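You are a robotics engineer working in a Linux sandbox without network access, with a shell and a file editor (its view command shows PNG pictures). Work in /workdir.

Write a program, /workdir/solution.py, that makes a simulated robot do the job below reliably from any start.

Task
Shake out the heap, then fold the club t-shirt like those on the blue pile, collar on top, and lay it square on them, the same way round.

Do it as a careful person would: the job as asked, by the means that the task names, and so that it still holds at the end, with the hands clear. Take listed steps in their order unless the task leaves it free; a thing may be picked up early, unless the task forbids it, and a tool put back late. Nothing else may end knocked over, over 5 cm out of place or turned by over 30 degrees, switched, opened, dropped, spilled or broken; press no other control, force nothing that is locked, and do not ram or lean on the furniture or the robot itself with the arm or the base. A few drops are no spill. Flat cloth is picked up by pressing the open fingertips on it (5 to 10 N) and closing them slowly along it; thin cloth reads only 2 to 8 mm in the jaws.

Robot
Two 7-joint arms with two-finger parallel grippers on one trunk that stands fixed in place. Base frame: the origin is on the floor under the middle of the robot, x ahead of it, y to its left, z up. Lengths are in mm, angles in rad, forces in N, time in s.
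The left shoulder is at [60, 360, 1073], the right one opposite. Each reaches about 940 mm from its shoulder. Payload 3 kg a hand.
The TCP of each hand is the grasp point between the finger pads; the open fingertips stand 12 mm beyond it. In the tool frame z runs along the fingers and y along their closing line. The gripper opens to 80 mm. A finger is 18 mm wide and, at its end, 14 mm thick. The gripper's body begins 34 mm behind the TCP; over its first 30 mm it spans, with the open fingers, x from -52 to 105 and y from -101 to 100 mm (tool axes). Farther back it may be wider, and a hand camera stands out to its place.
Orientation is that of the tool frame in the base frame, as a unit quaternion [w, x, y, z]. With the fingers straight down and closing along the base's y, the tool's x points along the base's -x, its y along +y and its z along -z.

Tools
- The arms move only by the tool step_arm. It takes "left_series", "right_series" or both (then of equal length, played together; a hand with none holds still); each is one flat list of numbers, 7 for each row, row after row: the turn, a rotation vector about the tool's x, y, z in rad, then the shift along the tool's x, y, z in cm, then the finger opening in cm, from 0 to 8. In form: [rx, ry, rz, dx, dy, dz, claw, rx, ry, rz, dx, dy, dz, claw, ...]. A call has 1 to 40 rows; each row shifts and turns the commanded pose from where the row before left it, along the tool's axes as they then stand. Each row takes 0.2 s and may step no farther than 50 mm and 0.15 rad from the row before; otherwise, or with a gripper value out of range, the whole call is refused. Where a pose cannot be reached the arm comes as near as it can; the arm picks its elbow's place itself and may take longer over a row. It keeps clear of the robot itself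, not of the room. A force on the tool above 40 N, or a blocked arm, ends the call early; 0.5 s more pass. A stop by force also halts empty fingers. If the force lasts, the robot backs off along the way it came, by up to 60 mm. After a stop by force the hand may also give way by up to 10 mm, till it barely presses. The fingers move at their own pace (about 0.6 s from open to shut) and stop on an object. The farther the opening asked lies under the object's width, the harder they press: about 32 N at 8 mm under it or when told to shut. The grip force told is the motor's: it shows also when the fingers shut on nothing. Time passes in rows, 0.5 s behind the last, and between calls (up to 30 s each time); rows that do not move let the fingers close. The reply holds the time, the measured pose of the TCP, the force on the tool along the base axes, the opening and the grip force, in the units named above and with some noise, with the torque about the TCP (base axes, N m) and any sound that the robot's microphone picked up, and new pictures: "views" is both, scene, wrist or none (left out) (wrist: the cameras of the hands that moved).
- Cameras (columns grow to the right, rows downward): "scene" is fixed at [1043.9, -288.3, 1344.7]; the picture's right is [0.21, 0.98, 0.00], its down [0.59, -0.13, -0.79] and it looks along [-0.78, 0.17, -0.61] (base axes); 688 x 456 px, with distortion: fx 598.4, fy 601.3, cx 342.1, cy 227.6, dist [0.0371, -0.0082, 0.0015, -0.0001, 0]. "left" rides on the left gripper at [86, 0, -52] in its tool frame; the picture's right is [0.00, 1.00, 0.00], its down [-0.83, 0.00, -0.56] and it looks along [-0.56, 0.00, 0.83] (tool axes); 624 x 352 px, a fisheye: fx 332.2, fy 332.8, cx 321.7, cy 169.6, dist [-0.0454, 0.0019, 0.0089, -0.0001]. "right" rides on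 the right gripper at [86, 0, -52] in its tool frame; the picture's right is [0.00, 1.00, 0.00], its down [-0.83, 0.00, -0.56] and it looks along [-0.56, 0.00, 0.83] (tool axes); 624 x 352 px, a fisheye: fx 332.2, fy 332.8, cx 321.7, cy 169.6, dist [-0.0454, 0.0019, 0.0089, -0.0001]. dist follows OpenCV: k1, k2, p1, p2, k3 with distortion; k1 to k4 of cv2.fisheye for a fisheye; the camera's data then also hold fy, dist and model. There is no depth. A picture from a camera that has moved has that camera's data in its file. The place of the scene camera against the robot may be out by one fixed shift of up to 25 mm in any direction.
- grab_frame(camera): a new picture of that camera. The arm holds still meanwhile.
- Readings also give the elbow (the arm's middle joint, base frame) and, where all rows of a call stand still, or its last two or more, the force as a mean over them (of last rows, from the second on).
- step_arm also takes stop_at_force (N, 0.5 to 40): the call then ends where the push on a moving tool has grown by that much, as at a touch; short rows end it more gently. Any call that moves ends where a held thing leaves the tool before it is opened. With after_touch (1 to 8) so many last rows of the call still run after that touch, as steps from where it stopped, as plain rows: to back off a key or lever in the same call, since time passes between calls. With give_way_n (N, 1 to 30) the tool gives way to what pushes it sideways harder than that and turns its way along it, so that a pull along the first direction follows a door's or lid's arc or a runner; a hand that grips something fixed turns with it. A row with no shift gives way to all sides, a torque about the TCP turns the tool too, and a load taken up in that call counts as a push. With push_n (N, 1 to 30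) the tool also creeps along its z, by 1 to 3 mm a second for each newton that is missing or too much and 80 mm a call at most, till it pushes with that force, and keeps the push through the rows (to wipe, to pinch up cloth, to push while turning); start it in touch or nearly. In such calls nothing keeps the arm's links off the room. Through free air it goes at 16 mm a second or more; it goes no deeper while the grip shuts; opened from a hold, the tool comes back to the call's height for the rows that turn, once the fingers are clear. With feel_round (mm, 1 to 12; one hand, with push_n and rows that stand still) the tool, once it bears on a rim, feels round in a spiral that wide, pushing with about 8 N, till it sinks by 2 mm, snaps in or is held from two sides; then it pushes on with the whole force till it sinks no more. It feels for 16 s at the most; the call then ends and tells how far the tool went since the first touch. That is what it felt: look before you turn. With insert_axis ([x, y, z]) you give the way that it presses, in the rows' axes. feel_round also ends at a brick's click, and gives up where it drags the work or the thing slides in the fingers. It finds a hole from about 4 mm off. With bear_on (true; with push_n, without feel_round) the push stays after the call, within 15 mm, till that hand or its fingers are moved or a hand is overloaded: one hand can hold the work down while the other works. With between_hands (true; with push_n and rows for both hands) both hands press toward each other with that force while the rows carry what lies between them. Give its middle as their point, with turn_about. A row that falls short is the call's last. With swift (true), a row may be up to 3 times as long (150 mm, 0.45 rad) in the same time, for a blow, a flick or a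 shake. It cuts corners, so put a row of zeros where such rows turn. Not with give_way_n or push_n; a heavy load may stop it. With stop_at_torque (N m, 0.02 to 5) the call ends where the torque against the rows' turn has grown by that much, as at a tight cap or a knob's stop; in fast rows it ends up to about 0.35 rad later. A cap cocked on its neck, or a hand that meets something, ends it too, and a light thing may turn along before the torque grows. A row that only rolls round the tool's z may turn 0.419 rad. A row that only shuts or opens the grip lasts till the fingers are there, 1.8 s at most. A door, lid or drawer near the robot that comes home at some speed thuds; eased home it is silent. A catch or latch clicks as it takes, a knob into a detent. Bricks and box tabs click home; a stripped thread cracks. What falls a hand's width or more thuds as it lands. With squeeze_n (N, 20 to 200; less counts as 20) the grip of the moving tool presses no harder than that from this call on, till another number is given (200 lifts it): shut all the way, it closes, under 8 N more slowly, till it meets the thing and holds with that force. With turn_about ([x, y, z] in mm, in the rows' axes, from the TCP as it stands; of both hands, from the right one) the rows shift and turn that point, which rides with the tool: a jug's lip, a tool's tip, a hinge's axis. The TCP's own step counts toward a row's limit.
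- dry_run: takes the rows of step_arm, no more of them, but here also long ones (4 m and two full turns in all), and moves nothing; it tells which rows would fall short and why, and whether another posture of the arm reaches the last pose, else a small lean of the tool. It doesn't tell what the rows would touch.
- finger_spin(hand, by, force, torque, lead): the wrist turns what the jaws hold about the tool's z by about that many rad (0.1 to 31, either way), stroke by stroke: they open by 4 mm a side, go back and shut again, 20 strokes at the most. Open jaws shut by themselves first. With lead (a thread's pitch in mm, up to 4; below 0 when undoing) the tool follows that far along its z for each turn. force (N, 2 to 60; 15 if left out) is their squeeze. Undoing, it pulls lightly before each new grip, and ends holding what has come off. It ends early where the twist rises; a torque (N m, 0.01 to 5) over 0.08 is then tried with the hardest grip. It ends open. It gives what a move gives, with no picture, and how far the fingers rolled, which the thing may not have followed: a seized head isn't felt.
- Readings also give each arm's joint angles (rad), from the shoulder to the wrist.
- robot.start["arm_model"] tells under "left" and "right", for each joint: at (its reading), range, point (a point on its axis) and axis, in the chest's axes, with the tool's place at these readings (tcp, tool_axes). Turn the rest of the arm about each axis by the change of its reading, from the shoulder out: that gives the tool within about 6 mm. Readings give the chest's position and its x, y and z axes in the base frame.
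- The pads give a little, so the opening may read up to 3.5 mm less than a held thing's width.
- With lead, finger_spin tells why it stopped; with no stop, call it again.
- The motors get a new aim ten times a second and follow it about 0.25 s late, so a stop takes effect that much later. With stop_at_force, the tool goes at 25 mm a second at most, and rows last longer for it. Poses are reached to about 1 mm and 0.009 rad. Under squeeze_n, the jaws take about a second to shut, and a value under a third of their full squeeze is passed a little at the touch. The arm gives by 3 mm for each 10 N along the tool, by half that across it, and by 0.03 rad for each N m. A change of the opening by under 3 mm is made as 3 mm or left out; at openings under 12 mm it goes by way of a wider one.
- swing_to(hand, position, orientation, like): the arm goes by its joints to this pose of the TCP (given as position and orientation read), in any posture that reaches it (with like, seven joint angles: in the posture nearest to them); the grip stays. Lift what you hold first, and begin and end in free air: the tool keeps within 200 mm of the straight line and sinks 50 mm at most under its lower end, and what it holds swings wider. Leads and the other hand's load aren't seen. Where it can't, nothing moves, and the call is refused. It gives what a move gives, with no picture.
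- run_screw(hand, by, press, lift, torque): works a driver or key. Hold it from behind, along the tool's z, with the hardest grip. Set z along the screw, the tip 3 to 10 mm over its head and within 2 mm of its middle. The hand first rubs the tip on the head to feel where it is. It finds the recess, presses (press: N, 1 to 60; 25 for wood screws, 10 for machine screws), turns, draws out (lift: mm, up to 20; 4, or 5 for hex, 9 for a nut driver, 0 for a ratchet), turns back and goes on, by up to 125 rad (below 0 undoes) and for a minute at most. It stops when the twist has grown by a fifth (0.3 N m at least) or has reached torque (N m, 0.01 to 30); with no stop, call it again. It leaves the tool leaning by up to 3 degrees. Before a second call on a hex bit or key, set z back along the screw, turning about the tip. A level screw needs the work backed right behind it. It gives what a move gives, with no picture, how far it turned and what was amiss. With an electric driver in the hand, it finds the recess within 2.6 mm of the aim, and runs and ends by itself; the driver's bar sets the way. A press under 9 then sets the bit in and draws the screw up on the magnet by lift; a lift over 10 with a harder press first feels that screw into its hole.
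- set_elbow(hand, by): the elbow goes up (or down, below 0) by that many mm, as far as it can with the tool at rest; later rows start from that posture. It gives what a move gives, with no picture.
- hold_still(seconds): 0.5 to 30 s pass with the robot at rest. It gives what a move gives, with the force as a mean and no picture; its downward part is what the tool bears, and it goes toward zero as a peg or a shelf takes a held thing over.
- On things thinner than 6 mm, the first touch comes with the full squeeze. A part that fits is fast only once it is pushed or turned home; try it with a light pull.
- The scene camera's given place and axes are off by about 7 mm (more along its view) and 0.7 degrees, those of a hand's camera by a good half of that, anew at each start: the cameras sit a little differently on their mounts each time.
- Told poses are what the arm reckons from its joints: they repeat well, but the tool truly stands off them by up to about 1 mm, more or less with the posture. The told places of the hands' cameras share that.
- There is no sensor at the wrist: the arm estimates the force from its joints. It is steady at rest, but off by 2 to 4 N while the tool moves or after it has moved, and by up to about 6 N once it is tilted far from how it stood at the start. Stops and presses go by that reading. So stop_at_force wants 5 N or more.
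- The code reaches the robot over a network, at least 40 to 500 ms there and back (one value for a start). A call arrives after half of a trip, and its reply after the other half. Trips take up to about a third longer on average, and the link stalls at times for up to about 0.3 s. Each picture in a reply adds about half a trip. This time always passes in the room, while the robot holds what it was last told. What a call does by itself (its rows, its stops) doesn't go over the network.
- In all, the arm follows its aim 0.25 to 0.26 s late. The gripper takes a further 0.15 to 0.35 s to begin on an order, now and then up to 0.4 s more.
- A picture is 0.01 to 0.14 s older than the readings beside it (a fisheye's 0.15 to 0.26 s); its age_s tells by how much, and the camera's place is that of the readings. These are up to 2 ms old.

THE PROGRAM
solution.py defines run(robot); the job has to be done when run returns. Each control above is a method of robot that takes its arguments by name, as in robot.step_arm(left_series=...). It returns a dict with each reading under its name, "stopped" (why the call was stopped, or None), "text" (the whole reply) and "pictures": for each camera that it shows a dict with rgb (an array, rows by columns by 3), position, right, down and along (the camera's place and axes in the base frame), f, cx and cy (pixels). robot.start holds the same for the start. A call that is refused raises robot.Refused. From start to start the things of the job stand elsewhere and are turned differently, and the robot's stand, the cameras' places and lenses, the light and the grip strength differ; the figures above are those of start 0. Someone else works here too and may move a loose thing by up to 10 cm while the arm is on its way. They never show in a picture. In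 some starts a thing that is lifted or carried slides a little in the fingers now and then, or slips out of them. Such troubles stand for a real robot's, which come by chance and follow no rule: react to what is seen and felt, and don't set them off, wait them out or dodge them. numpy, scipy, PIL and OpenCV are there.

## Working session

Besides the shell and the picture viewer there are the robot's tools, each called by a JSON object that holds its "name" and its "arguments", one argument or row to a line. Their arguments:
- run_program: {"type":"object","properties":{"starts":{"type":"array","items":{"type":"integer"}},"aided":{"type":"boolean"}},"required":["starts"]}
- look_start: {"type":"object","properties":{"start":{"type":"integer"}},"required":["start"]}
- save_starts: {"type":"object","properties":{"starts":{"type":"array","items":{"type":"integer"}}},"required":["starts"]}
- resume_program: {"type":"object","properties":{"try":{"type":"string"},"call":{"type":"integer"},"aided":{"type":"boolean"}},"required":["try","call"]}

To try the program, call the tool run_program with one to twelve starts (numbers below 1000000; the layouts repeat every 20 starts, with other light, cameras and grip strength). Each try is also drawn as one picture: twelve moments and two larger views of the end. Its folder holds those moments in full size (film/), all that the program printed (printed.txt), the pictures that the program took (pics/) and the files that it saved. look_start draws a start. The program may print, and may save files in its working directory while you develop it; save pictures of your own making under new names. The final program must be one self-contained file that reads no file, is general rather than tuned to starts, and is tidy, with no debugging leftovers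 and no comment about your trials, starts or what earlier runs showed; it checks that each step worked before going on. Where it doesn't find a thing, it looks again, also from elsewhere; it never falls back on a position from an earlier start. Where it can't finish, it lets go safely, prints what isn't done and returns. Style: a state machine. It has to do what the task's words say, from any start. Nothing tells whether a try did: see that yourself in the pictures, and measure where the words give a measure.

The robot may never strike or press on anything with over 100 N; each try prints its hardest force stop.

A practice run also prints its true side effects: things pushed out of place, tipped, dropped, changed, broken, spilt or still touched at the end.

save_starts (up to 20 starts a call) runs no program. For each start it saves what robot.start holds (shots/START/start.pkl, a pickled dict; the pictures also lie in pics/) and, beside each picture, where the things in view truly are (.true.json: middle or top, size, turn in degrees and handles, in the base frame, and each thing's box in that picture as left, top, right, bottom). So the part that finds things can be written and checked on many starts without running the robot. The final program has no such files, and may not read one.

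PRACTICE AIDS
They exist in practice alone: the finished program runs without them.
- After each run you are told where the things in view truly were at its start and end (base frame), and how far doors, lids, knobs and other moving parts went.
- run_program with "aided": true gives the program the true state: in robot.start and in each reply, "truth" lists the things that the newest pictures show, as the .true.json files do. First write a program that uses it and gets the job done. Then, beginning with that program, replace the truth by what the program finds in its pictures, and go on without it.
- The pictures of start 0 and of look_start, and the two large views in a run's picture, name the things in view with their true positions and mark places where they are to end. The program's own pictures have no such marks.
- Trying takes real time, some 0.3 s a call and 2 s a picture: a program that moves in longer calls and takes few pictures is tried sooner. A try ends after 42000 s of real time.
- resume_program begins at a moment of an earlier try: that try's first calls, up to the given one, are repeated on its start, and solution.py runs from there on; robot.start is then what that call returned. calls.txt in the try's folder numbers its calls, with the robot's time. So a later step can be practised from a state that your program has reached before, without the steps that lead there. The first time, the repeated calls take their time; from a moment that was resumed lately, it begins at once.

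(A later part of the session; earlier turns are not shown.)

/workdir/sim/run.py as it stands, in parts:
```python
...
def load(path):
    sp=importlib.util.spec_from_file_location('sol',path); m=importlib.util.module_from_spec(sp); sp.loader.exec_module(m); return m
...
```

```bash
cd /workdir; sed -n 420,800p core.py
```

```text
            place = GRID[0, 0] + coarse * V(row, column) + (coarse - CELL) / 2
            best = score, V(*to_table(V(*place, angle), -middle), angle)
    distance, points = edge_distance(mask), along_edges(polygon)
    points = points[to_table(best[1], points)[:, 0] > TABLE_NEAR]
    return least_squares(lambda pose: distance(to_table(pose, points)), best[1], loss='cauchy', f_scale=5.,
                         x_scale=[1, 1, 0.3], max_nfev=30).x


class Outline:
    """An outline as points along its edge, each with the way out of it."""

    def __init__(self, left, right):
        self.polygon = outline(left, right)
        points = along_edges(self.polygon)
        steps = np.roll(points, -1, 0) - points
        self.edge, self.outward = points + steps / 2, turned(90, steps / norm(steps)[:, None])


OPEN = Outline(OPEN_HALF, OPEN_HALF)


def trust(angle):
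    """What each edge point of the open shirt counts. One that faces away from the robot may be a fold."""
    return np.interp(turned(angle, OPEN.outward)[:, 0], (0.6, 0.9), (1, 0.4))


class Shirt:
    """The shirt as it lies on the table."""

    def __init__(self, mask, view):
        edge = np.searchsorted(GX[:, 0], TABLE_NEAR + 4)
        self.mask, self.points = mask, GRID[mask]
        self.overhung = mask[np.maximum(np.arange(len(mask)), edge)]    # carried on past the table's edge
        self.distance = edge_distance(self.overhung)
        self.share = area(mask) / OPEN_AREA
        emblem = morph(mask, cv2.MORPH_ERODE, 9) & view.yellow
        self.face_up = area(emblem) > 250
        self.emblem = GRID[emblem].mean(0) if self.face_up else None

    def guesses(self):
        """Rough poses in which the open outline follows much of the edge and leaves out little."""
        coarse, half, middle, found = 3 * CELL, 54, V(220, 0), []
        small = cv2.resize(self.overhung.astype(np.float32), None, fx=1 / 3, fy=1 / 3, interpolation=cv2.INTER_AREA)
        small = np.pad(small, half, 'edge')
        for angle in range(0, 360, 5):
            def cells(points):
                return np.int32(np.round(turned(angle, points - middle) / coarse + half))

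            weights = np.zeros((2 * half + 1,) * 2, np.float32)
            cv2.fillPoly(weights, [cells(OPEN.polygon)[:, ::-1]], 0.1)
            for side in (1, -1):
                np.add.at(weights, tuple(cells(OPEN.edge - side * 8 * OPEN.outward).T), side * trust(angle))
            _, score, _, (column, row) = cv2.minMaxLoc(cv2.matchTemplate(small, weights, cv2.TM_CCORR))
            found.append((score, V(*GRID[0, 0] + coarse * V(row, column) + CELL - turned(angle, middle), angle)))
        peaks = [f for k, f in enumerate(found) if f[0] >= max(found[k - 1][0], found[(k + 1) % len(found)][0])]
        return [pose for _, pose in sorted(peaks, key=lambda f: -f[0])[:8]]

    def follows(self, pose, slack):
        """For each edge point of the open outline, whether the shirt's edge runs there (0 to 1)."""
        places, outward = to_table(pose, OPEN.edge), 6 * turned(pose[2], OPEN.outward)
        rise = self.distance(places + outward) - self.distance(places - outward)
        near = np.clip(1.6 - np.abs(self.distance(places)) / slack, 0, 1)
        return near * np.clip((rise - 8.5) / 2, 0, 1) * (places[:, 0] > TABLE_NEAR)

    def locate(self):
        """The pose of the part that lies flat: the hem's middle and the way to the collar."""
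        fits = []
        for pose in self.guesses():
            for slack in (14, 9):
                start, weights = pose, self.follows(pose, slack) * trust(pose[2])
                pose = least_squares(lambda p: np.r_[weights * self.distance(to_table(p, OPEN.edge)), 0.3 * (p - start)],
                                     start, loss='soft_l1', f_scale=3., max_nfev=10).x
            left_out = area(self.mask & ~paint(to_table(pose, OPEN.edge + 10 * OPEN.outward)))
            score = self.follows(pose, 9) @ trust(pose[2]) - left_out / 360
            if self.face_up:
                score += np.interp(norm(to_local(pose, self.emblem) - EMBLEM), (30, 90), (33, 0))
            fits.append((score, pose))
        return max(fits, key=lambda fit: fit[0])[1]

    def misfit(self, pose, points):
        """How far the edge is from points of the outline. Past the table's edge, cloth must hang."""
        places = to_table(pose, points)
        distance = self.distance(places)
        return np.where(places[:, 0] > TABLE_NEAR + 15, np.abs(distance), distance).max(initial=0)

    def inside(self, p):
        """A place to pinch the edge at p, and the way into the cloth."""
        inward = unit(self.points[norm(self.points - p) < 45].mean(0) - p)
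        return np.maximum(p + 20 * inward, (TABLE_NEAR + 22, -np.inf)), inward

    def outermost(self, direction, near=None):
        around = self.points
        if near is not None:
            distance = norm(around - near)
            around = around[distance < distance.min() + 50]
        depth = around @ unit(direction)
        return around[depth > depth.max() - 3].mean(0)

    def sharpest_corner(self, angles):
        corners = [self.inside(self.outermost(towards(angle))) for angle in angles]
        return min(corners, key=lambda corner: (norm(self.points - corner[0]) < 55).sum())

    def part(self, pose, name, side):
        """Where to pinch a hem corner, a sleeve or a shoulder, and by how much that is in doubt."""
        point, outward = {'hem': (HEM, (-1, 1)), 'sleeve': (SLEEVE, (0.5, 1)), 'shoulder': (SEAM, None)}[name]
        point = point * (1, side)
        expected = to_table(pose, point)
        if outward:
            found = self.outermost(turned(pose[2], V(*outward) * (1, side)), expected)
        else:
            rim = self.points[self.distance(self.points) > -3]
            found = rim[np.argmin(norm(rim - expected))]
        clear = self.follows(pose, 16)[norm(OPEN.edge - point) < 50].mean()
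        return self.inside(found)[0], 0.7 * norm(found - expected) + 25 * (1 - clear)

    def holds(self, pose):
        """All holds that the hands can take, with their cost on the way to a shirt that lies face up,
        hem to the right. Only hanging from the hem undoes a fold across the shirt."""
        parts = {(name, side): self.part(pose, name, side) for name, *_ in PARTNERS for side in (1, -1)}
        folded_across = self.misfit(pose, NAPE[None]) > 48
        for (name, same, depth, costs), side, hand in product(PARTNERS, (1, -1), HANDS):
            (corner, doubt), (partner, more) = parts['hem', side], parts[name, side * same]
            places = {hand: corner, OTHER[hand]: partner}
            for away, cost in zip((True, False), costs if can_take(places) else ()):
                ends_face_down = self.face_up ^ (side * same == SIDE[hand]) ^ (not away)
                cost += doubt + more + abs(swing_of(places)) / 10
                if same == 1:
                    cost += 70 * folded_across + (85 if hand == 'left' else 35 * ends_face_down)
                yield Hold(cost, name, away, hand, depth, places)

    def end(self, pose, way, v):
        """How far along the shirt its edge lies at v, towards the hem (way -1) or the collar (1)."""
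        local = to_local(pose, self.points)
        along = way * local[np.abs(local[:, 1] - v) < 8, 0]
        if not len(along):
            raise Lost('the shirt is not where it should be')
        return way * along.max()

    def side(self, pose, way, u):
        """How far from the shirt's middle line its edge lies at u, to the left (way 1) or the right (-1)."""
        return self.end(pose + (0, 0, 90), way, -u)

    def side_line(self, pose, way):
        """The straight line along a folded side: its v at the hem and at the shoulder, and the most
        that the edge departs from it."""
        along = np.linspace(45, 410, 15)
        edge = [self.side(pose, way, u) for u in along]
        line = np.polyfit(along, edge, 1)
        return np.polyval(line, (0, CREST)), np.abs(np.polyval(line, along) - edge).max()

    def first_fold(self, pose):
        """Where to pinch the hem and the shoulder, on the line of the far side's fold."""
        hem, top = -HEM_FOLD - BEND, -FOLD - BEND
        return {'right': to_table(pose, (self.end(pose, -1, hem) + 14, hem)),
                'left': to_table(pose, (self.end(pose, 1, top) - 20, top))}

    def lies_open(self, pose):
        """Whether the shirt lies face up, hem to the right, with its hem, collar and far side flat."""
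        if not self.face_up:
            return False
        parts = (np.linspace((45, -HEM[1]), (235, -HEM[1]), 8), np.linspace((0, 40 - HEM[1]), (0, 80), 8),
                 COLLAR, np.array([SEAM, (418, 180)]) * (1, -1))
        errors = [self.misfit(pose, part) for part in parts]
        errors += [norm(to_local(pose, self.emblem) - EMBLEM), wrap(pose[2] - 90)]
        return within(errors, (22, 24, 20, 22, 45, 40)) and can_take(self.first_fold(pose))


def swing_of(places):
    """How far the hands at places must turn to stand across the robot's front."""
    return wrap(90 - heading(places['left'] - places['right']))


def can_take(places):
    return (all(stretch(h, places[h]) < PINCH_REACH for h in HANDS) and abs(swing_of(places)) < 115
            and norm(places['left'] - places['right']) > 190)


def passes_over(hand, places):
    """Whether this hand's arm, stretched to its place, would lie over the other hand."""
    back, aside = turned(-heading(radial(hand, places[hand])), places[hand] - places[OTHER[hand]])
    return stretch(hand, places[hand]) > 700 and back > 0 and abs(aside) < 130


# ---------------------------------------------------------------- sliding the pile

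PUSHES = (90, -90, 0)       # ways of a push in the board's frame: to its left, its right, ahead


def slid(pose, way, length, swing):
    """The board's pose after a push along an arc that turns it by swing."""
    chord = length * np.sinc(swing / 360)
    course = np.radians(pose[2] + way + swing / 2)
    return np.array([pose[0] + chord * np.cos(course), pose[1] + chord * np.sin(course), pose[2] + swing])


def off_centre(length, swing):
    """How far beside the edge's middle the fingers push, to turn the board by swing."""
    return -np.clip(16000 * np.radians(swing) / (length + 1e-9), -65, 65)


def next_push(pose, goal, slack, least_y):
    """The first of at most two pushes that bring the board nearest to the goal, or None."""
    way, length, bend = (a.ravel() for a in np.meshgrid(PUSHES, np.arange(0, 451, 18.), np.linspace(-1, 1, 9)))
    swing = np.degrees(length * bend / 230)
    effort = 0.5 * (length > 0) + length / 600 + np.abs(swing) / 100

    def miss(poses):
        errors = (np.abs(poses[k] - goal[k]) / slack[k] for k in range(3))
        return sum(np.maximum(e - 0.4, 0) ** 2 + 0.3 * e for e in errors)

    if (np.abs(pose - goal) < slack).all():
        return None
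    first = slid(pose, way, length, swing)
    second = slid(first[:, :, None], way, length, swing)
    allowed = (length > 0) & (first[0] > 530) & (first[0] < 720) & (first[1] > least_y) & (first[1] < 430)
    cost = np.where(allowed, effort + 0.02 * np.sqrt(miss(first)) + (effort + miss(second)).min(1), np.inf)
    k = np.argmin(cost)
    return (way[k], length[k], swing[k]) if cost[k] < miss(pose) + 0.3 else None


def placing_pose(x, home, least_y):
    """The board's pose at x, near to home, that lies left of least_y and in the right hand's reach."""
    x, y, angle = (a.ravel() for a in np.meshgrid(x, np.arange(60, 480, 5.), np.radians(np.arange(-21, 22, 3.))))
    cos, sin = np.cos(angle), np.sin(angle)
    reach = norm(np.c_[x + 85 * (cos + sin), y + 85 * (sin - cos)] - SHOULDER['right'][:2])
    edge = y - (BOARD_SIZE[1] * cos + BOARD_SIZE[0] * np.abs(sin)) / 2
    poses = np.c_[x, y, np.degrees(angle)]
    cost = np.abs(poses - home) @ (1, 1, 2) + 5 * np.maximum(reach - 800, 0) + 100 * np.maximum(least_y - edge, 0)
    return poses[np.argmin(cost)]


# ---------------------------------------------------------------- the job

class Job:
    """Each state is a method that does one step, checks it and returns the next state."""

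    def __init__(self, robot):
        self.arms = Arms(robot)
        self.home = self.board = None
        self.shirt = self.shirt_pose = None
        self.holder = self.tip = None
        self.misses = self.hangs = 0
        self.taken = []
        self.placed = False

    # ---- looking

    def look(self, targets):
        """Pictures of places on the table, one for each of the hands in targets."""
        a, R = self.arms, tool(0, -11)
        a.gap.update({h: 80. for h in targets})
        goals = {h: V(x - 165, y, TABLE + 540) - R @ CAMERA for h, (x, y) in targets.items()}
        for _ in range(3):
            a.travel(goals, dict.fromkeys(targets, 0), dict.fromkeys(targets, R))
            a.wait(targets, 1)
            ran, pictures = a.play(views='wrist'), a.reply.get('pictures')
            if all([a.unwind(h, goals[h], R) for h in targets]) and ran:
                return [pictures[h] for h in targets]
        raise Stuck('the hands cannot be raised')

    def rest(self, hand):
        self.arms.to(hand, (400, 40 + 410 * SIDE[hand], 1120), 0)

    def see_pile(self):
        """Finds the board and the pile on it, looking from several places if need be. With the
        shirt on it, the pile hides the board's far edge."""
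        guess = V(640, 150) if self.board is None else self.board[:2]
        face = rectangle(V(*BOARD_SIZE) - 8) + self.placed * np.outer((1, 0, 0, 1), (16, 0))
        for shift in ((0, 0), (0, 0), (0, 150), (0, -120), (80, 0), (0, 300)):
            target = np.clip(guess + shift, (580, 0), (800, 520))
            cameras = self.look({'left': target, 'right': (600, min(target[1] - 300, -190))})[:1]
            view = PlanView(cameras, BOARD_TOP)
            board = fit_outline(face, view.covered, range(-90, 90, 10))
            edges = to_table(board, along_edges(face))
            if np.mean(np.abs(edge_distance(view.covered)(edges)) < (14 if self.placed else 9)) < 0.55:
                continue
            guess = board[:2]
            if norm(guess - target) > 110:
                continue
            emblem = paint(to_table(board, rectangle(V(*FOLDED_SIZE) - 30))) & view.yellow
            if self.board is not None:
                board[2] = wrap(board[2], self.board[2], 180)
            elif emblem.any() and to_local(board, GRID[emblem].mean(0))[0] > 0:
                board[2] = wrap(board[2] + 180)
            self.board = board
            return cameras
        raise Stuck('the pile was not found')

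    def see_shirt(self, targets=None, z=TABLE + 5):
        """Finds the shirt on the table, looking from several places if need be."""
        targets = targets or {'left': (630, 30), 'right': (630, -230)}
        for shift in ((0, 0), (70, -130), (-60, 130)):
            places = {h: V(*p) + shift * V(1, shift[1] * SIDE[h] > 0) for h, p in targets.items()}
            view = PlanView(self.look(places), z, self.board)
            mask = largest(view.blue)
            if area(mask) > 6000:
                self.shirt = Shirt(mask, view)
                return self.shirt
        raise Stuck('the shirt was not found')

    # ---- sliding the pile

    def push(self, way, length, swing):
        """Pushes the board by its edge with the open fingers, as far along the arc as they reach.
        They come in low and slowly where the lamp is near. Tells whether nothing was in the way."""
        a, depth = self.arms, BOARD_SIZE[0 if way == 0 else 1] / 2
        over, shares = PILE_TOP + (65 if self.placed else 34), np.linspace(0, 1, int(length / 33) + 2)

        def fingers(nearer, share, back, z=BOARD_TOP + 2):
            pose = slid(self.board, way, length * share, swing * share) + (0, 0, way)
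            yaw, pitch = (pose[2] - 2 * way, -38 if self.placed else -22) if way else (pose[2], 23)
            aside = np.clip(off_centre(length, swing) + nearer * way / 90, -85, 85)
            return at(to_table(pose, (-depth - 5 - back, aside)), z), yaw, tool(yaw, pitch)

        def reached(hand, nearer):
            return shares[np.cumprod([not too_far(hand, *fingers(nearer, share, 9)[::2]) for share in shares]) > 0]

        x, y, _ = fingers(0, 0, 22)[0]
        near_lamp = y > LAMP_ZONE[1]
        options = [(h, nearer + near_lamp * max(x - LAMP_ZONE[0], 0)) for nearer in (0, 20, 40, 60, 80)
                   for h in (('right',) if way == 0 and y < 280 else ('left',) if way == -90 else HANDS)]
        hand, nearer = max(options, key=lambda option: 33 * len(reached(*option)) - option[1])
        shares = reached(hand, nearer)
        if len(shares) < 2:
            return False
        self.rest(OTHER[hand])
        free = True
        if near_lamp:
            for z in (TABLE + 200, over):
                a.to(hand, *fingers(nearer, 0, -70, z))
            if a.play():
                a.to(hand, *fingers(nearer, 0, 22, over))
                free = a.play(stop_at_force=15)
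        else:
            a.to(hand, *fingers(nearer, 0, 22, TABLE + 170))
        if free:
            for point in ((0, 22), *((share, 9) for share in shares), (shares[-1], 25), (shares[-1], 25, over)):
                a.to(hand, *fingers(nearer, *point))
            free = a.play()
        if free:
            self.board = slid(self.board, way, length * shares[-1], swing * shares[-1])
        a.shift([hand], (0, 0, max(over - a.pos(hand)[2], 0)))
        a.shift([hand], (-50, -50 * (a.pos(hand)[1] > LAMP_ZONE[1]), 40))
        return free

    def slide_pile(self, goal, slack, least_y):
        """Pushes the board towards the goal; gives how far off it ends."""
        blocked = 0
        for _ in range(6):
            push = next_push(self.board, V(*goal), V(*slack), least_y)
            if push is None or blocked > 1:
                break
            blocked += not self.push(*push)
            self.see_pile()
        return np.abs(self.board - goal)

    # ---- handling cloth

    def carry(self, hands, **options):
        """Plays the rows and makes sure that the cloth is still held."""
        ran = self.arms.play(**options)
        if not all(self.arms.holds(h) for h in hands):
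            raise Lost('the cloth is not in the fingers')
        if not ran and 'stop_at_force' not in options:
            raise Lost('a hand was stopped')

    def pinch(self, places, yaws, floor=TABLE):
        """Presses the open fingertips on the cloth, shuts them and lifts a little."""
        a, opening = self.arms, 44.
        holding = {h: a.pos(h) for h in HANDS if a.holds(h) and h not in places}
        tools = postures({**holding, **{h: at(p, floor + 12) for h, p in places.items()}}, {**a.yaw, **yaws})
        above = {h: at(p, floor + 60 + np.abs(tools[h][2]) @ (9, opening / 2 + 7, 12)) for h, p in places.items()}
        a.gap.update(dict.fromkeys(places, opening))
        if holding:
            a.move({**holding, **above}, yaws, tools)
        else:
            a.travel(above, yaws, tools)
        a.shift(places, (0, 0, -48))
        a.shift(places, (0, 0, -12), rows=2)
        a.grip(places, 0.)
        a.shift(places, (0, 0, 22))
```

```bash
cd /workdir; sed -n 800,1160p core.py
```

```text
        a.shift(places, (0, 0, 22))
        if not a.play():
            if any(a.pos(h)[2] > above[h][2] - 35 for h in places):
                raise Lost('a hand did not get to the cloth')
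            a.grip(places, 0.)
            a.shift(places, (0, 0, 22))
        self.carry([*holding, *places])

    def pinch_along(self, places, line, swing=0.):
        """Pinches {hand: place} as pegs would along a line, so that the hands can then turn by
        swing. A hand that has to lean far closes across its lean instead."""
        yaws = {h: heading(radial(h, p)) if stretch(h, p) > 780 else
                wrap(heading(line), easy_yaw(h, p) + 5 - swing / 2, 180) for h, p in places.items()}
        self.pinch(places, yaws)

    def pinch_pair(self, places):
        """Pinches with both hands. A hand that is in the other arm's way goes first and steps aside."""
        line, swing = places['left'] - places['right'], swing_of(places)
        for far, near in OTHER.items():
            if passes_over(far, places):
                self.rest(far)
                self.pinch_along({near: places[near]}, line, swing)
                length = 0.93 * norm(line)
                aside = SIDE[far] * np.degrees(np.arcsin(min(170 / length, 0.7)))
                self.arms.to(near, at(places[far] - length * turned(aside, radial(far, places[far])), TABLE + 80))
                places = {far: places[far]}
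                break
        self.pinch_along(places, line, swing)

    def shake(self, hands):
        a = self.arms
        a.wait(hands)
        for h in hands:
            p, R = a.pose[h]
            for swing in (-1, -1.3, -0.3, 0.6, 0, -1, -1.3, -0.6, 0):
                a.row(h, p + V(70 * swing, 0, -25 * abs(swing)), R)
        self.carry(hands, swift=True)

    def let_go(self, hands):
        self.arms.grip(hands, 40.)
        self.arms.shift(hands, (0, 0, 90))

    def put_down(self, goals, way, pitch=20., stroke=22.):
        """Brings the held edge down to goals with the fingers pointing a little along way, lets
        go and strokes the edge flat that way."""
        a, tilt = self.arms, tipped(np.eye(3), way, pitch)
        a.move(goals, tools=postures(goals, a.yaw, tilt), step=28)
        self.carry(HANDS)
        a.grip(HANDS, 32.)
        for rise in (6, 90):
            goals = {h: p + at(stroke * way, rise) for h, p in goals.items()}
            a.move(goals, tools=postures(goals, a.yaw, tilt), step=12 if rise < 10 else 49)
            stroke = 5

    def swing_pair(self, middle, course, span, step=49.):
        """Carries both hands to either side of middle, the left one towards course, turning
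        them with the cloth as far as the wrists allow. They rise mostly after they have turned."""
        a = self.arms
        line, yaws = a.span(), dict(a.yaw)
        start, swing = a.pos('right') + line / 2, wrap(course - heading(line))
        for share in np.linspace(0, 1, 2 + int(abs(swing) / 30))[1:]:
            half = at(towards(heading(line) + share * swing), 0) * (norm(line) + share * (span - norm(line))) / 2
            goals = {h: start + V(share, share, share ** 2) * (middle - start) + SIDE[h] * half for h in HANDS}
            limits = {h: easy_yaw(h, goals[h]) + V(-130, 145) for h in HANDS}
            a.move(goals, {h: np.clip(yaws[h] + share * swing, *limits[h]) for h in HANDS}, step=step)

    def hang(self, x, y, depth, longest):
        """Lifts the shirt across the robot's front, draws it taut, to longest at most, and shakes it."""
        a = self.arms
        span = max(norm(a.span()) - 15, 215)
        self.swing_pair(V(x, y, TABLE + depth + 55), 90, span)
        self.carry(HANDS)
        a.move({h: a.pos(h) + (0, SIDE[h] * max(longest - span, 20) / 2, 0) for h in HANDS}, step=15)
        self.carry(HANDS, stop_at_force=5)
        a.move({h: a.pos(h) - (0, SIDE[h] * 8, 0) for h in HANDS})
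        self.shake(HANDS)

    def lay_away(self, depth, lagging=None):
        """Lowers the hanging shirt in front of the table and draws it up over the edge, away from
        the robot, which smooths it. The lagging hand stops a little short of the other."""
        a = self.arms
        y, lag = {h: a.pos(h)[1] for h in HANDS}, {h: 45 * (h == lagging) for h in HANDS}
        reach = {h: SHOULDER[h][0] + np.sqrt(LAY_REACH ** 2 - (y[h] - SHOULDER[h][1]) ** 2) for h in HANDS}
        end = min(TABLE_NEAR + 20 + depth, *(reach[h] + lag[h] for h in HANDS))
        for height in (depth + 40, depth - 100):
            a.move({h: (350, y[h], TABLE + height) for h in HANDS})
        a.move({h: (end - lag[h] - 65, y[h], TABLE + 75) for h in HANDS}, step=42)
        self.put_down({h: V(end - lag[h], y[h], TABLE + 24) for h in HANDS}, V(1, 0))

    def lay_back(self, depth):
        """Trails the hanging shirt onto the table from far out, towards the robot."""
        a = self.arms
        for x, height in ((895, depth + 5), (535, 75)):
            a.move({h: (x, a.pos(h)[1], TABLE + height) for h in HANDS}, step=40)
        self.put_down({h: V(470, a.pos(h)[1], TABLE + 24) for h in HANDS}, V(-1, 0))

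    def fold_over(self, ends, height):
        """Carries the held edge over in an arch and puts it down at {hand: place}."""
        a = self.arms
        ways = {h: ends[h] - a.pos(h)[:2] for h in HANDS}
        for left, rise in ((0.86, 0.15), (0.56, 0.39), (0.44, 0.39), (0.14, 0.15)):
            a.move({h: at(ends[h] - left * ways[h], TABLE + 22 + rise * norm(ways[h])) for h in HANDS}, step=32)
        self.put_down({h: at(ends[h], TABLE + height) for h in HANDS}, unit(sum(ways.values())), 0)

    # ---- states

    def find_pile(self):
        self.see_pile()
        self.home = self.board.copy()
        return self.clear_table

    def clear_table(self):
        if self.slide_pile(BOARD_ASIDE, (55, 28, 15), self.home[1])[1] > 60:
            raise Stuck('the pile could not be slid aside')
        return self.spread if self.shirt else self.shake_out

    def shake_out(self):
        """The right hand takes the heap by its top, shakes it and trails it out."""
        a, points = self.arms, self.see_shirt().points
        middle = points[np.argmin(norm(points - points.mean(0)))]
        height = 13 if self.shirt.share > 0.3 else (92, 50, 13)[min(self.misses, 2)]
        a.gap['right'] = 50.
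        a.move({'left': (400, 370, 1120), 'right': at(middle, TABLE + height + 75)})
        a.shift(['right'], (0, 0, -75), step=30)
        a.grip(['right'], 0.)
        a.shift(['right'], (0, 0, 40))
        a.play()
        if not a.holds('right'):
            self.misses += 1
            return self.shake_out
        a.shift(['right'], (0, 0, 100))
        a.to('right', (630, 60, TABLE + 500))
        self.carry(['right'])
        self.shake(['right'])
        a.to('right', (610, 160, TABLE + 400), step=35)
        a.to('right', (610, -230, TABLE + 75), step=42)
        a.to('right', (610, -310, TABLE + 35), step=35)
        self.let_go(['right'])
        self.holder, self.tip = 'left', self.see_shirt().sharpest_corner(range(60, 121, 15))
        return self.hang_from_tip

    def begin_again(self):
        """Chooses a corner to hang the shirt from."""
        self.tip = self.shirt.sharpest_corner(range(110, 251, 20))
        self.holder = min(HANDS, key=lambda h: stretch(h, self.tip[0]))
        return self.hang_from_tip

    def hang_from_tip(self):
        """One hand hangs the shirt from a corner, shakes it and trails it out to its own side."""
        a, hand = self.arms, self.holder
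        if stretch(hand, self.tip[0]) > PINCH_REACH:
            return self.shake_out

        def go(x, aside, height, **options):
            a.to(hand, (x, aside * SIDE[hand] + LAY_Y, TABLE + height), **options)

        self.rest(OTHER[hand])
        self.pinch_along({hand: self.tip[0]}, self.tip[1])
        a.shift([hand], (0, 0, 100))
        go(630, 0, 630, yaw=-60 if hand == 'left' else 10)
        self.carry([hand])
        self.shake([hand])
        go(520, -160, 560, step=40)
        go(745, 215, 150, yaw=-75 if hand == 'left' else -15, step=42)
        go(800, 310, 90, step=35)
        self.carry([hand])
        return self.stretch_ends

    def stretch_ends(self):
        """The free hand takes the corner that hung lowest. If the two are the shirt's far ends,
        it is stretched between them and laid down; else it is hung from the new corner."""
        a, holder, free = self.arms, self.holder, OTHER[self.holder]
        shirt = self.see_shirt({free: (630, 70 * SIDE[free] + LAY_Y)})
        end = shirt.inside(shirt.outermost(V(-0.45, SIDE[free])))
        self.hangs += 1
        long = norm(end[0] - a.pos(holder)[:2]) > 475 - 30 * self.hangs
        if not long or a.thickness(holder) > ONE_CORNER + self.hangs - 1 or stretch(free, end[0]) > PINCH_REACH:
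            a.shift([holder], (0, -SIDE[holder] * 25, -55))
            self.let_go([holder])
            self.holder, self.tip = free, end
            return self.hang_from_tip
        self.pinch_along({free: end[0]}, end[1])
        self.hang(480, LAY_Y, 335, 590)
        self.lay_away(335)
        self.hangs, self.taken = 0, []
        return self.spread

    def spread(self):
        """Shakes and lays out the shirt by its best pair of corners, until it lies open and face up.
        The first time it is drawn over the table's edge, if it can be."""
        shirt = self.see_shirt()
        self.shirt_pose = pose = shirt.locate()
        if shirt.lies_open(pose):
            return self.fold_first_side

        def cost(hold):
            return hold.cost + 10 * self.taken[-4:].count(hold.part) + 40 * (not self.taken and not hold.away)

        hold = min(shirt.holds(pose), key=cost, default=None)
        if not hold or hold.cost > 190 or shirt.share < (0.58 if len(self.taken) > 6 else 0.38):
            return self.begin_again
        self.taken.append(hold.part)
        self.pinch_pair(hold.places)
        if hold.away:
            self.hang(480, -55, hold.depth, 500)
            self.lay_away(hold.depth, hold.hem_hand if hold.part == 'sleeve' else None)
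        else:
            self.hang(680, LAY_Y, hold.depth, 500)
            self.lay_back(hold.depth)
        return self.spread

    def fold_first_side(self):
        """Lifts the shirt on the line of a side fold, so that the side falls onto its back, and
        lays it face down."""
        a = self.arms
        self.pinch_pair(self.shirt.first_fold(self.shirt_pose))
        self.swing_pair(V(740, STRIP_Y, TABLE + 420), 90, norm(a.span()) + 4)
        self.lay_back(350)
        return self.fold_other_side

    def fold_other_side(self):
        """Checks the first fold, then folds the far side over by its hem corner and its sleeve.
        Both are put down short by what a pinch gathers."""
        shirt = self.see_shirt()
        self.shirt_pose = pose = fit_outline(outline(FOLDED_HALF, OPEN_HALF), shirt.mask, range(80, 101, 5))
        edge, crooked = shirt.side_line(pose, 1)
        parts = (np.linspace((25, -HEM[1]), (235, -HEM[1]), 8), np.linspace((0, 25 - HEM[1]), (0, 70), 8),
                 COLLAR, np.array([SEAM, (395, 215)]) * (1, -1))
        errors = [crooked, *(edge - (HEM_FOLD, FOLD)), *(shirt.misfit(pose, part) for part in parts)]
        sleeve = np.linspace(shirt.part(pose, 'sleeve', -1)[0], to_table(pose, (388, -195)), 12)
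        places = {'right': shirt.part(pose, 'hem', -1)[0],
                  'left': next((p for p in sleeve if stretch('left', p) < 810), sleeve[-1])}
        if not within(errors, (14, 22, 20, 20, 22, 22, 26)) or shirt.face_up or not can_take(places):
            return self.spread
        ends = {}
        for h, short in (('right', 44), ('left', 52)):
            u, v = to_local(pose, places[h])
            fold = np.interp(u, (0, CREST), edge - 2 * V(HEM_FOLD, FOLD))
            ends[h] = to_table(pose, (u, 2 * fold - v - short))
        self.pinch_along(places, towards(pose[2]))
        self.fold_over(ends, 32)
        return self.bring_pile

    def bring_pile(self):
        """Checks the folded strip, then slides the board to where both hands reach over the pile."""
        shirt, strip = self.see_shirt(z=TABLE + 7), outline(FOLDED_HALF, FOLDED_HALF)
        self.shirt_pose = pose = fit_outline(strip, shirt.mask, self.shirt_pose[2] + V(-8, 0, 8))
        beyond = edge_distance(paint(to_table(pose, strip)))(shirt.points).max()
        short = shirt.distance(to_table(pose, along_edges(strip))).max()
        if not within((beyond, short), (20, 28)):
            return self.spread
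        self.see_pile()
        goal = placing_pose(self.board[0], self.home, shirt.points[:, 1].max() + 60)
        self.slide_pile(goal, (40, 20, 12), goal[1] - 12)
        return self.lay_on_pile

    def lay_on_pile(self):
        """Lifts the strip by its shoulders and lays it on the pile: the lower half from the far
        edge to the near one, the upper half back over it."""
        a, pose, pile, shirt = self.arms, self.shirt_pose, self.board, self.shirt
        across = {h: shirt.side(pose, -SIDE[h], 415) + SIDE[h] * 17 for h in HANDS}
        along = {h: shirt.end(pose, 1, v) - 12 for h, v in across.items()}
        self.pinch({h: to_table(pose, (along[h], across[h])) for h in HANDS}, dict.fromkeys(HANDS, pose[2] - 90), TABLE + 4)
        span, length = norm(a.span()) + 4, np.mean([*along.values()]) - shirt.end(pose, -1, 0) - 8

        def over(u, height):
            return {h: at(to_table(pile, (u, SIDE[h] * span / 2)), PILE_TOP + height) for h in HANDS}

        a.shift(HANDS, at(-60 * towards(pose[2]), 120), step=35)
        self.swing_pair(at(to_table(pose, (110, 0)), TABLE + length), heading(a.span()), span)
        self.carry(HANDS)
        a.shift(HANDS, (0, 0, 80))
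        self.swing_pair(at(to_table(pile, (75, 0)), PILE_TOP + length + 35), pile[2] + 90, span, step=35)
        self.placed = True
        self.carry(HANDS)
        a.move(over(75, length + 8), step=15)
        a.move(over(-140, length - 200), step=25)
        self.carry(HANDS)
        a.move(over(15, 85), step=25)
        self.put_down(over(62, 38), towards(pile[2]))
        return self.check_result

    def check_result(self):
        """Checks that the shirt lies on the pile with its emblem in place and nothing sticking out."""
        view = PlanView(self.see_pile(), PILE_TOP + 8)
        stack = Shirt(largest(view.blue), view)
        if not stack.face_up:
            return self.take_back
        sticks_out = np.abs(to_local(self.board, stack.points)).max(0) - V(*FOLDED_SIZE) / 2
        off = to_local(self.board, stack.emblem) - (EMBLEM[0] - NECK[0] + FOLDED_SIZE[0] / 2, 0)
        if not within((*np.maximum(sticks_out, 0), *off), (25, 25, 30, 30)):
            return self.take_back
        return self.return_pile

    def take_back(self):
        """Moves the shirt from the pile to the table, to be folded anew."""
        a, self.placed = self.arms, False
        self.rest('right')
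        self.pinch({'left': to_table(self.board, (85, 0))}, {'left': 0}, PILE_TOP + 2)
        a.shift(['left'], (0, 0, 520))
        a.to('left', (630, -200, TABLE + 560))
        a.to('left', (630, 40, TABLE + 90), step=40)
        self.carry(['left'])
        self.let_go(['left'])
        return self.clear_table

    def return_pile(self):
        if not within(self.slide_pile(self.home, (22, 22, 12), self.home[1] - 60), (35, 35, 25)):
            print('Not done: the pile is not back in its place')
        return None

    def lay_down(self):
        """Lays down what is still held, well on the table, and lets go."""
        a = self.arms
        held = [h for h in HANDS if a.holds(h)]
        if len(held) == 1:
            self.let_go([OTHER[held[0]]])
            self.rest(OTHER[held[0]])
            a.wait(held)
        if held:
            x, y, z = np.mean([a.pos(h) for h in held], 0)
            if self.placed:
                a.shift(held, (0, 0, max(PILE_TOP + 480 - z, 0)))
                z, self.placed = max(z, PILE_TOP + 480), False
            if z > TABLE + 120:
                a.shift(held, (700 - x, LAY_Y - y, 0), step=35)
                a.shift(held, (-170, 0, TABLE + 60 - z), step=35)
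            else:
                a.shift(held, (max(490 - x, 0), 0, 0), step=20)
            a.play()
        self.let_go(HANDS)
        a.play()

    def recover(self):
        """Begins again from how the shirt lies."""
        self.lay_down()
        return self.check_result if self.placed else self.clear_table

    def give_up(self):
        self.lay_down()
        return self.return_pile if self.home is not None else None

    def run(self, state=None):
        state, stuck = state or self.find_pile, False
        while state:
            try:
                if self.arms.reply['t'] > TIME_LIMIT and not stuck and state != self.return_pile:
                    raise Stuck('the shirt could not be folded in time')
                state = state()
            except Lost as trouble:
                print('Trying again:', trouble)
                state = self.recover
            except Stuck as trouble:
                print('Not done:', trouble)
                state, stuck = None if stuck else self.give_up, True


def run(robot):
    Job(robot).run()
```

```bash
cd /workdir; cat tools/pushtest.py; for d in runs/016_*; do echo $d $(stat -c '%y' $d/printed.txt | cut -c12-19) $(ls -la --time-style=full-iso $d/pics | sed -n 4p | awk '{print $7}' | cut -c1-8); done; nproc
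```

```text
def run(robot):
    j = Job(robot); j.find_pile(); j.clear_table()
    goal = placing_pose(j.board[0], j.home, 190); print('goal', goal.round(), 'home', j.home.round())
    j.slide_pile(goal, (40, 20, 12), goal[1] - 12)
    push = j.push
    def loaded(*a):
        j.placed = True
        try: return push(*a)
        finally: j.placed = False
    j.push = loaded
    j.return_pile()
runs/016_start20 03:49:02 00:00:00
runs/016_start22 03:47:21 00:00:00
runs/016_start26 03:48:07 00:00:00
runs/016_start28 03:47:35 00:00:00
runs/016_start29 03:48:46 00:00:00
runs/016_start30 03:48:06 00:00:00
runs/016_start35 03:47:27 00:00:00
runs/016_start38 03:47:25 00:00:00
2
```

```bash
cd /workdir; cat lab/dummy.py; cat lab/e4.py; cat tools/back2.sh; cat runs/016_start20/printed.txt | head -80
```

```text
"""kinematics only robot: every shut hand holds"""
import sys,pickle; sys.path[:0]=['/workdir/sim','/workdir']
from kin import *; import numpy as np
from scipy.spatial.transform import Rotation as Rot
import fake
class Dummy:
    Refused=fake.Refused
    def __init__(s):
        d=pickle.load(open('/workdir/shots/0/start.pkl','rb')); s.H={}; s.t=0; s.log=[]
        for h in ARMS:
            a=s.H[h]=fake.Hand(); a.q=np.array(d[h+'_joint angles']); a.cmd=(np.array(d[h+'_position']),np.diag([-1.,1,-1])); a.got=a.cmd; a.g=80
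        s.start=s.reply()
    plan=fake.Fake.plan
    def reply(s):
        r={'stopped':None,'text':'','t':s.t,'pictures':{'left':None,'right':None}}
        for h,a in s.H.items(): q=Rot.from_matrix(a.got[1]).as_quat(); r.update({h+'_position':a.got[0].tolist(),h+'_orientation':q[[3,0,1,2]].tolist(),h+'_finger_gap':max(a.g,3.5),h+'_joint angles':a.q.tolist()})
        return r
    def step_arm(s,**kw):
        P=s.plan(kw); n=len(next(iter(P.values()))); cl=[]; ep=0; ymin=0; low=1e9
        for k in range(n):
            for h in P:
                a=s.H[h]; a.got,a.g,a.q,_,e,er=P[h][k][:6]; a.cmd=a.got; ep=max(ep,e+100*er); b=ARMS[h].balls(a.q); ymin=min(ymin,(b[:,1]-b[:,3]).min())
                p,R=a.got; low=min(low,*((p+R@c)[2] for c in([0,100,-34],[0,-100,-34],[105,0,-34],[-52,0,-34])))
            cl.append(clearance(s.H['left'].q,s.H['right'].q))
        s.t+=n*.2+.6; s.log.append(f'[n{n} cl{min(cl):.0f}@{np.argmin(cl)}'+(f' SHORT{ep:.0f}' if ep>4 else '')+(f' Y{ymin:.0f}' if ymin<-530 else '')+(f' LOW{low:.0f}' if low<765 else '')+']'); return s.reply()
    def swing_to(s,hand,position,orientation,like):
        a=s.H[hand]; w,x,y,z=orientation; R=Rot.from_quat([x,y,z,w]).as_matrix(); p=np.array(position); a.q,e,_=ARMS[hand].ik(np.array(like),p,R,80); a.cmd=a.got=(p,R); return s.reply()
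# e4.py K heading face x y : run from spread on a flat shirt
import sys; sys.path.insert(0,'/workdir/lab')
from lab import *
m=load('/workdir/dev.py'); V=m.V; k,head,face,x,y=map(int,sys.argv[1:6])
import os; L=Lab(m,c=float(os.environ.get("C",6)),h=float(os.environ.get("H",14)),start=k,seed=k,thick=1.7); j,a=L.flat((x,y),head,bool(face)); L.autosave(f'/workdir/view/e{k}.png',9)
j.home=V(*L.r.home[:2],np.degrees(L.r.home[2])); j.board=V(580,400,0); j.taken=['hem']
see=j.see_shirt
def see2(*p,**q): r=see(*p,**q); L.shot('look',scale=.7); return r
j.see_shirt=see2
chk=j.check_result
def check_result(): L.shot('pile',centre=np.r_[L.r.board[:2],800],scale=.9); L.box(V(*L.r.board[:2],np.degrees(L.r.board[2])),scale=.9); print(L.r.score()); return chk()
j.check_result=check_result
j.run(j.spread); print(L.r.score())
#!/bin/bash
# back2.sh K1 K2 [K3 K4]: back half in the surrogate
cd /workdir; printf "%s\n" "$@" | xargs -P2 -I{} sh -c "python3 lab/e3.py {} > /tmp/e{}.txt 2>&1"
for k in "$@"; do grep -v '^ #\|own\|^==\|fit\|board \[' /tmp/e$k.txt | cut -c1-170 | head -14; done
python3 -c "
import sys; sys.path.insert(0,'/workdir/lab')
from lab import *
join(['view/e%s.png'%k for k in '$*'.split()],k=.6)"
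  swing left [ 0.4   0.03 -0.02  1.65  0.07  1.64  0.38]
  board [636. 107. -16.] []
  swing left [-0.04 -0.06  0.27  1.74  0.06  1.65  0.22]
  board [650. 239.  10.] []
  board [624. 391.  10.] []
== clear_table -> shake_out t25 r68
goal [624. 360. -18.] home [636. 107. -16.]
  board [621. 424.   3.] []
  board [619. 354.  -9.] []
  board [584. 131.  -8.] []
  board [629. 121. -15.] []
  check return_pile True [6, 14, 1] (35, 35, 25)
== return_pile -> None t76 r185
```

```bash
cd /workdir; cat tools/ed.py; for k in 22 26 28 29 30 35 38; do echo "-- $k"; grep -v swing runs/016_start$k/printed.txt | tr -s ' ' | tr '\n' ' ' | sed 's/\[\]//g; s/board//g' | cut -c1-420; echo; done; python3 - <<'E'
import json,glob
for k in range(20):
    t=json.load(open(glob.glob(f'shots/{k}/pics/*scene.true.json')[0])) 
    t=t if isinstance(t,list) else t.get('things',t)
    for o in t:
        if o['name']=='shirt board': print(k,o['centre'][:2],round((o['yaw']+90+180)%360-180),end='; ')
E
```

```text
def edit(path,*pairs):
    s=open(path).read()
    for a,b in zip(pairs[::2],pairs[1::2]):
        assert s.count(a)==1,(s.count(a),a[:80])
        s=s.replace(a,b)
    open(path,'w').write(s)
def swap(path,name,new,indent='    '):
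    """replace the def called name"""
    import re
    s=open(path).read(); m=re.search(rf'^{indent}def {name}\(.*?(?=^{indent}def |^{indent}# ----|^\S|\Z)' if indent else rf'^def {name}\(.*?\n(?=\n\n\S|\Z)',s,re.S|re.M); assert m,name
    tail=len(m.group(0))-len(m.group(0).rstrip('\n'))
    open(path,'w').write(s[:m.start()]+(new.strip('\n')+'\n'*tail if new else '')+s[m.end():])
-- 22
  [597. 212. 1.]    [593. 397. 1.]  == clear_table -> shake_out t16 r43 goal [593. 320. 0.] home [597. 212. 1.]   [595. 337. 1.]    [596. 223. 0.]   check return_pile True [1, 11, 1] (35, 35, 25) == return_pile -> None t48 r116 

-- 26
  [631. 82. 14.]    [609. 392. -6.]  == clear_table -> shake_out t19 r87 goal [609. 320. 0.] home [631. 82. 14.]   [607. 322. -1.]    [625. 92. 14.]   check return_pile True [6, 10, 1] (35, 35, 25) == return_pile -> None t53 r162 

-- 28
  [680. 202. -8.]    [671. 354. 23.]    [655. 400. 12.]  == clear_table -> shake_out t25 r59 goal [655. 335. -6.] home [680. 202. -8.]   [664. 328. 1.]    [669. 207. 1.]   check return_pile True [11, 5, 10] (35, 35, 25) == return_pile -> None t56 r130 

-- 29
  [654. 130. -25.]    [663. 327. 16.]    [650. 386. 7.]  == clear_table -> shake_out t23 r61 goal [650. 365. -21.] home [654. 130. -25.]   [647. 415. 0.]    [647. 361. -6.]    [665. 356. -10.]    [630. 145. -7.]    [669. 140. -15.]   check return_pile True [15, 10, 10] (35, 35, 25) == return_pile -> None t83 r204 

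-- 30
  [674. 125. 25.]    [598. 394. 6.]  == clear_table -> shake_out t19 r50 goal [598. 320. 0.] home [674. 125. 25.]   [602. 330. 2.]    [656. 131. 29.]   check return_pile True [18, 6, 5] (35, 35, 25) == return_pile -> None t54 r130 

-- 35
  [641. 93. -5.]    [621. 393. 14.]  == clear_table -> shake_out t17 r42 goal [621. 335. -6.] home [641. 93. -5.]   [626. 344. 4.]    [648. 101. 4.]   check return_pile True [7, 8, 9] (35, 35, 25) == return_pile -> None t51 r122 

-- 38
  [645. 225. 12.]    [624. 394. 1.]  == clear_table -> shake_out t16 r43 goal [624. 320. 0.] home [645. 225. 12.]   [624. 328. 1.]    [637. 225. 14.]   check return_pile True [8, 0, 2] (35, 35, 25) == return_pile -> None t50 r121 

0 [636.0, 106.0] -16; 1 [654.0, 132.0] 26; 2 [599.0, 204.0] 1; 3 [664.0, 134.0] -12; 4 [682.0, 141.0] -13; 5 [646.0, 167.0] -16; 6 [634.0, 83.0] 14; 7 [678.0, 193.0] 9; 9 [649.0, 134.0] -25; 10 [679.0, 128.0] 25; 11 [654.0, 216.0] -9; 12 [655.0, 124.0] 21; 13 [614.0, 174.0] 0; 14 [641.0, 111.0] 22; 15 [635.0, 88.0] -5; 16 [633.0, 97.0] 17; 17 [630.0, 125.0] 16; 18 [645.0, 225.0] 13; 19 [676.0, 178.0] 20; 
```

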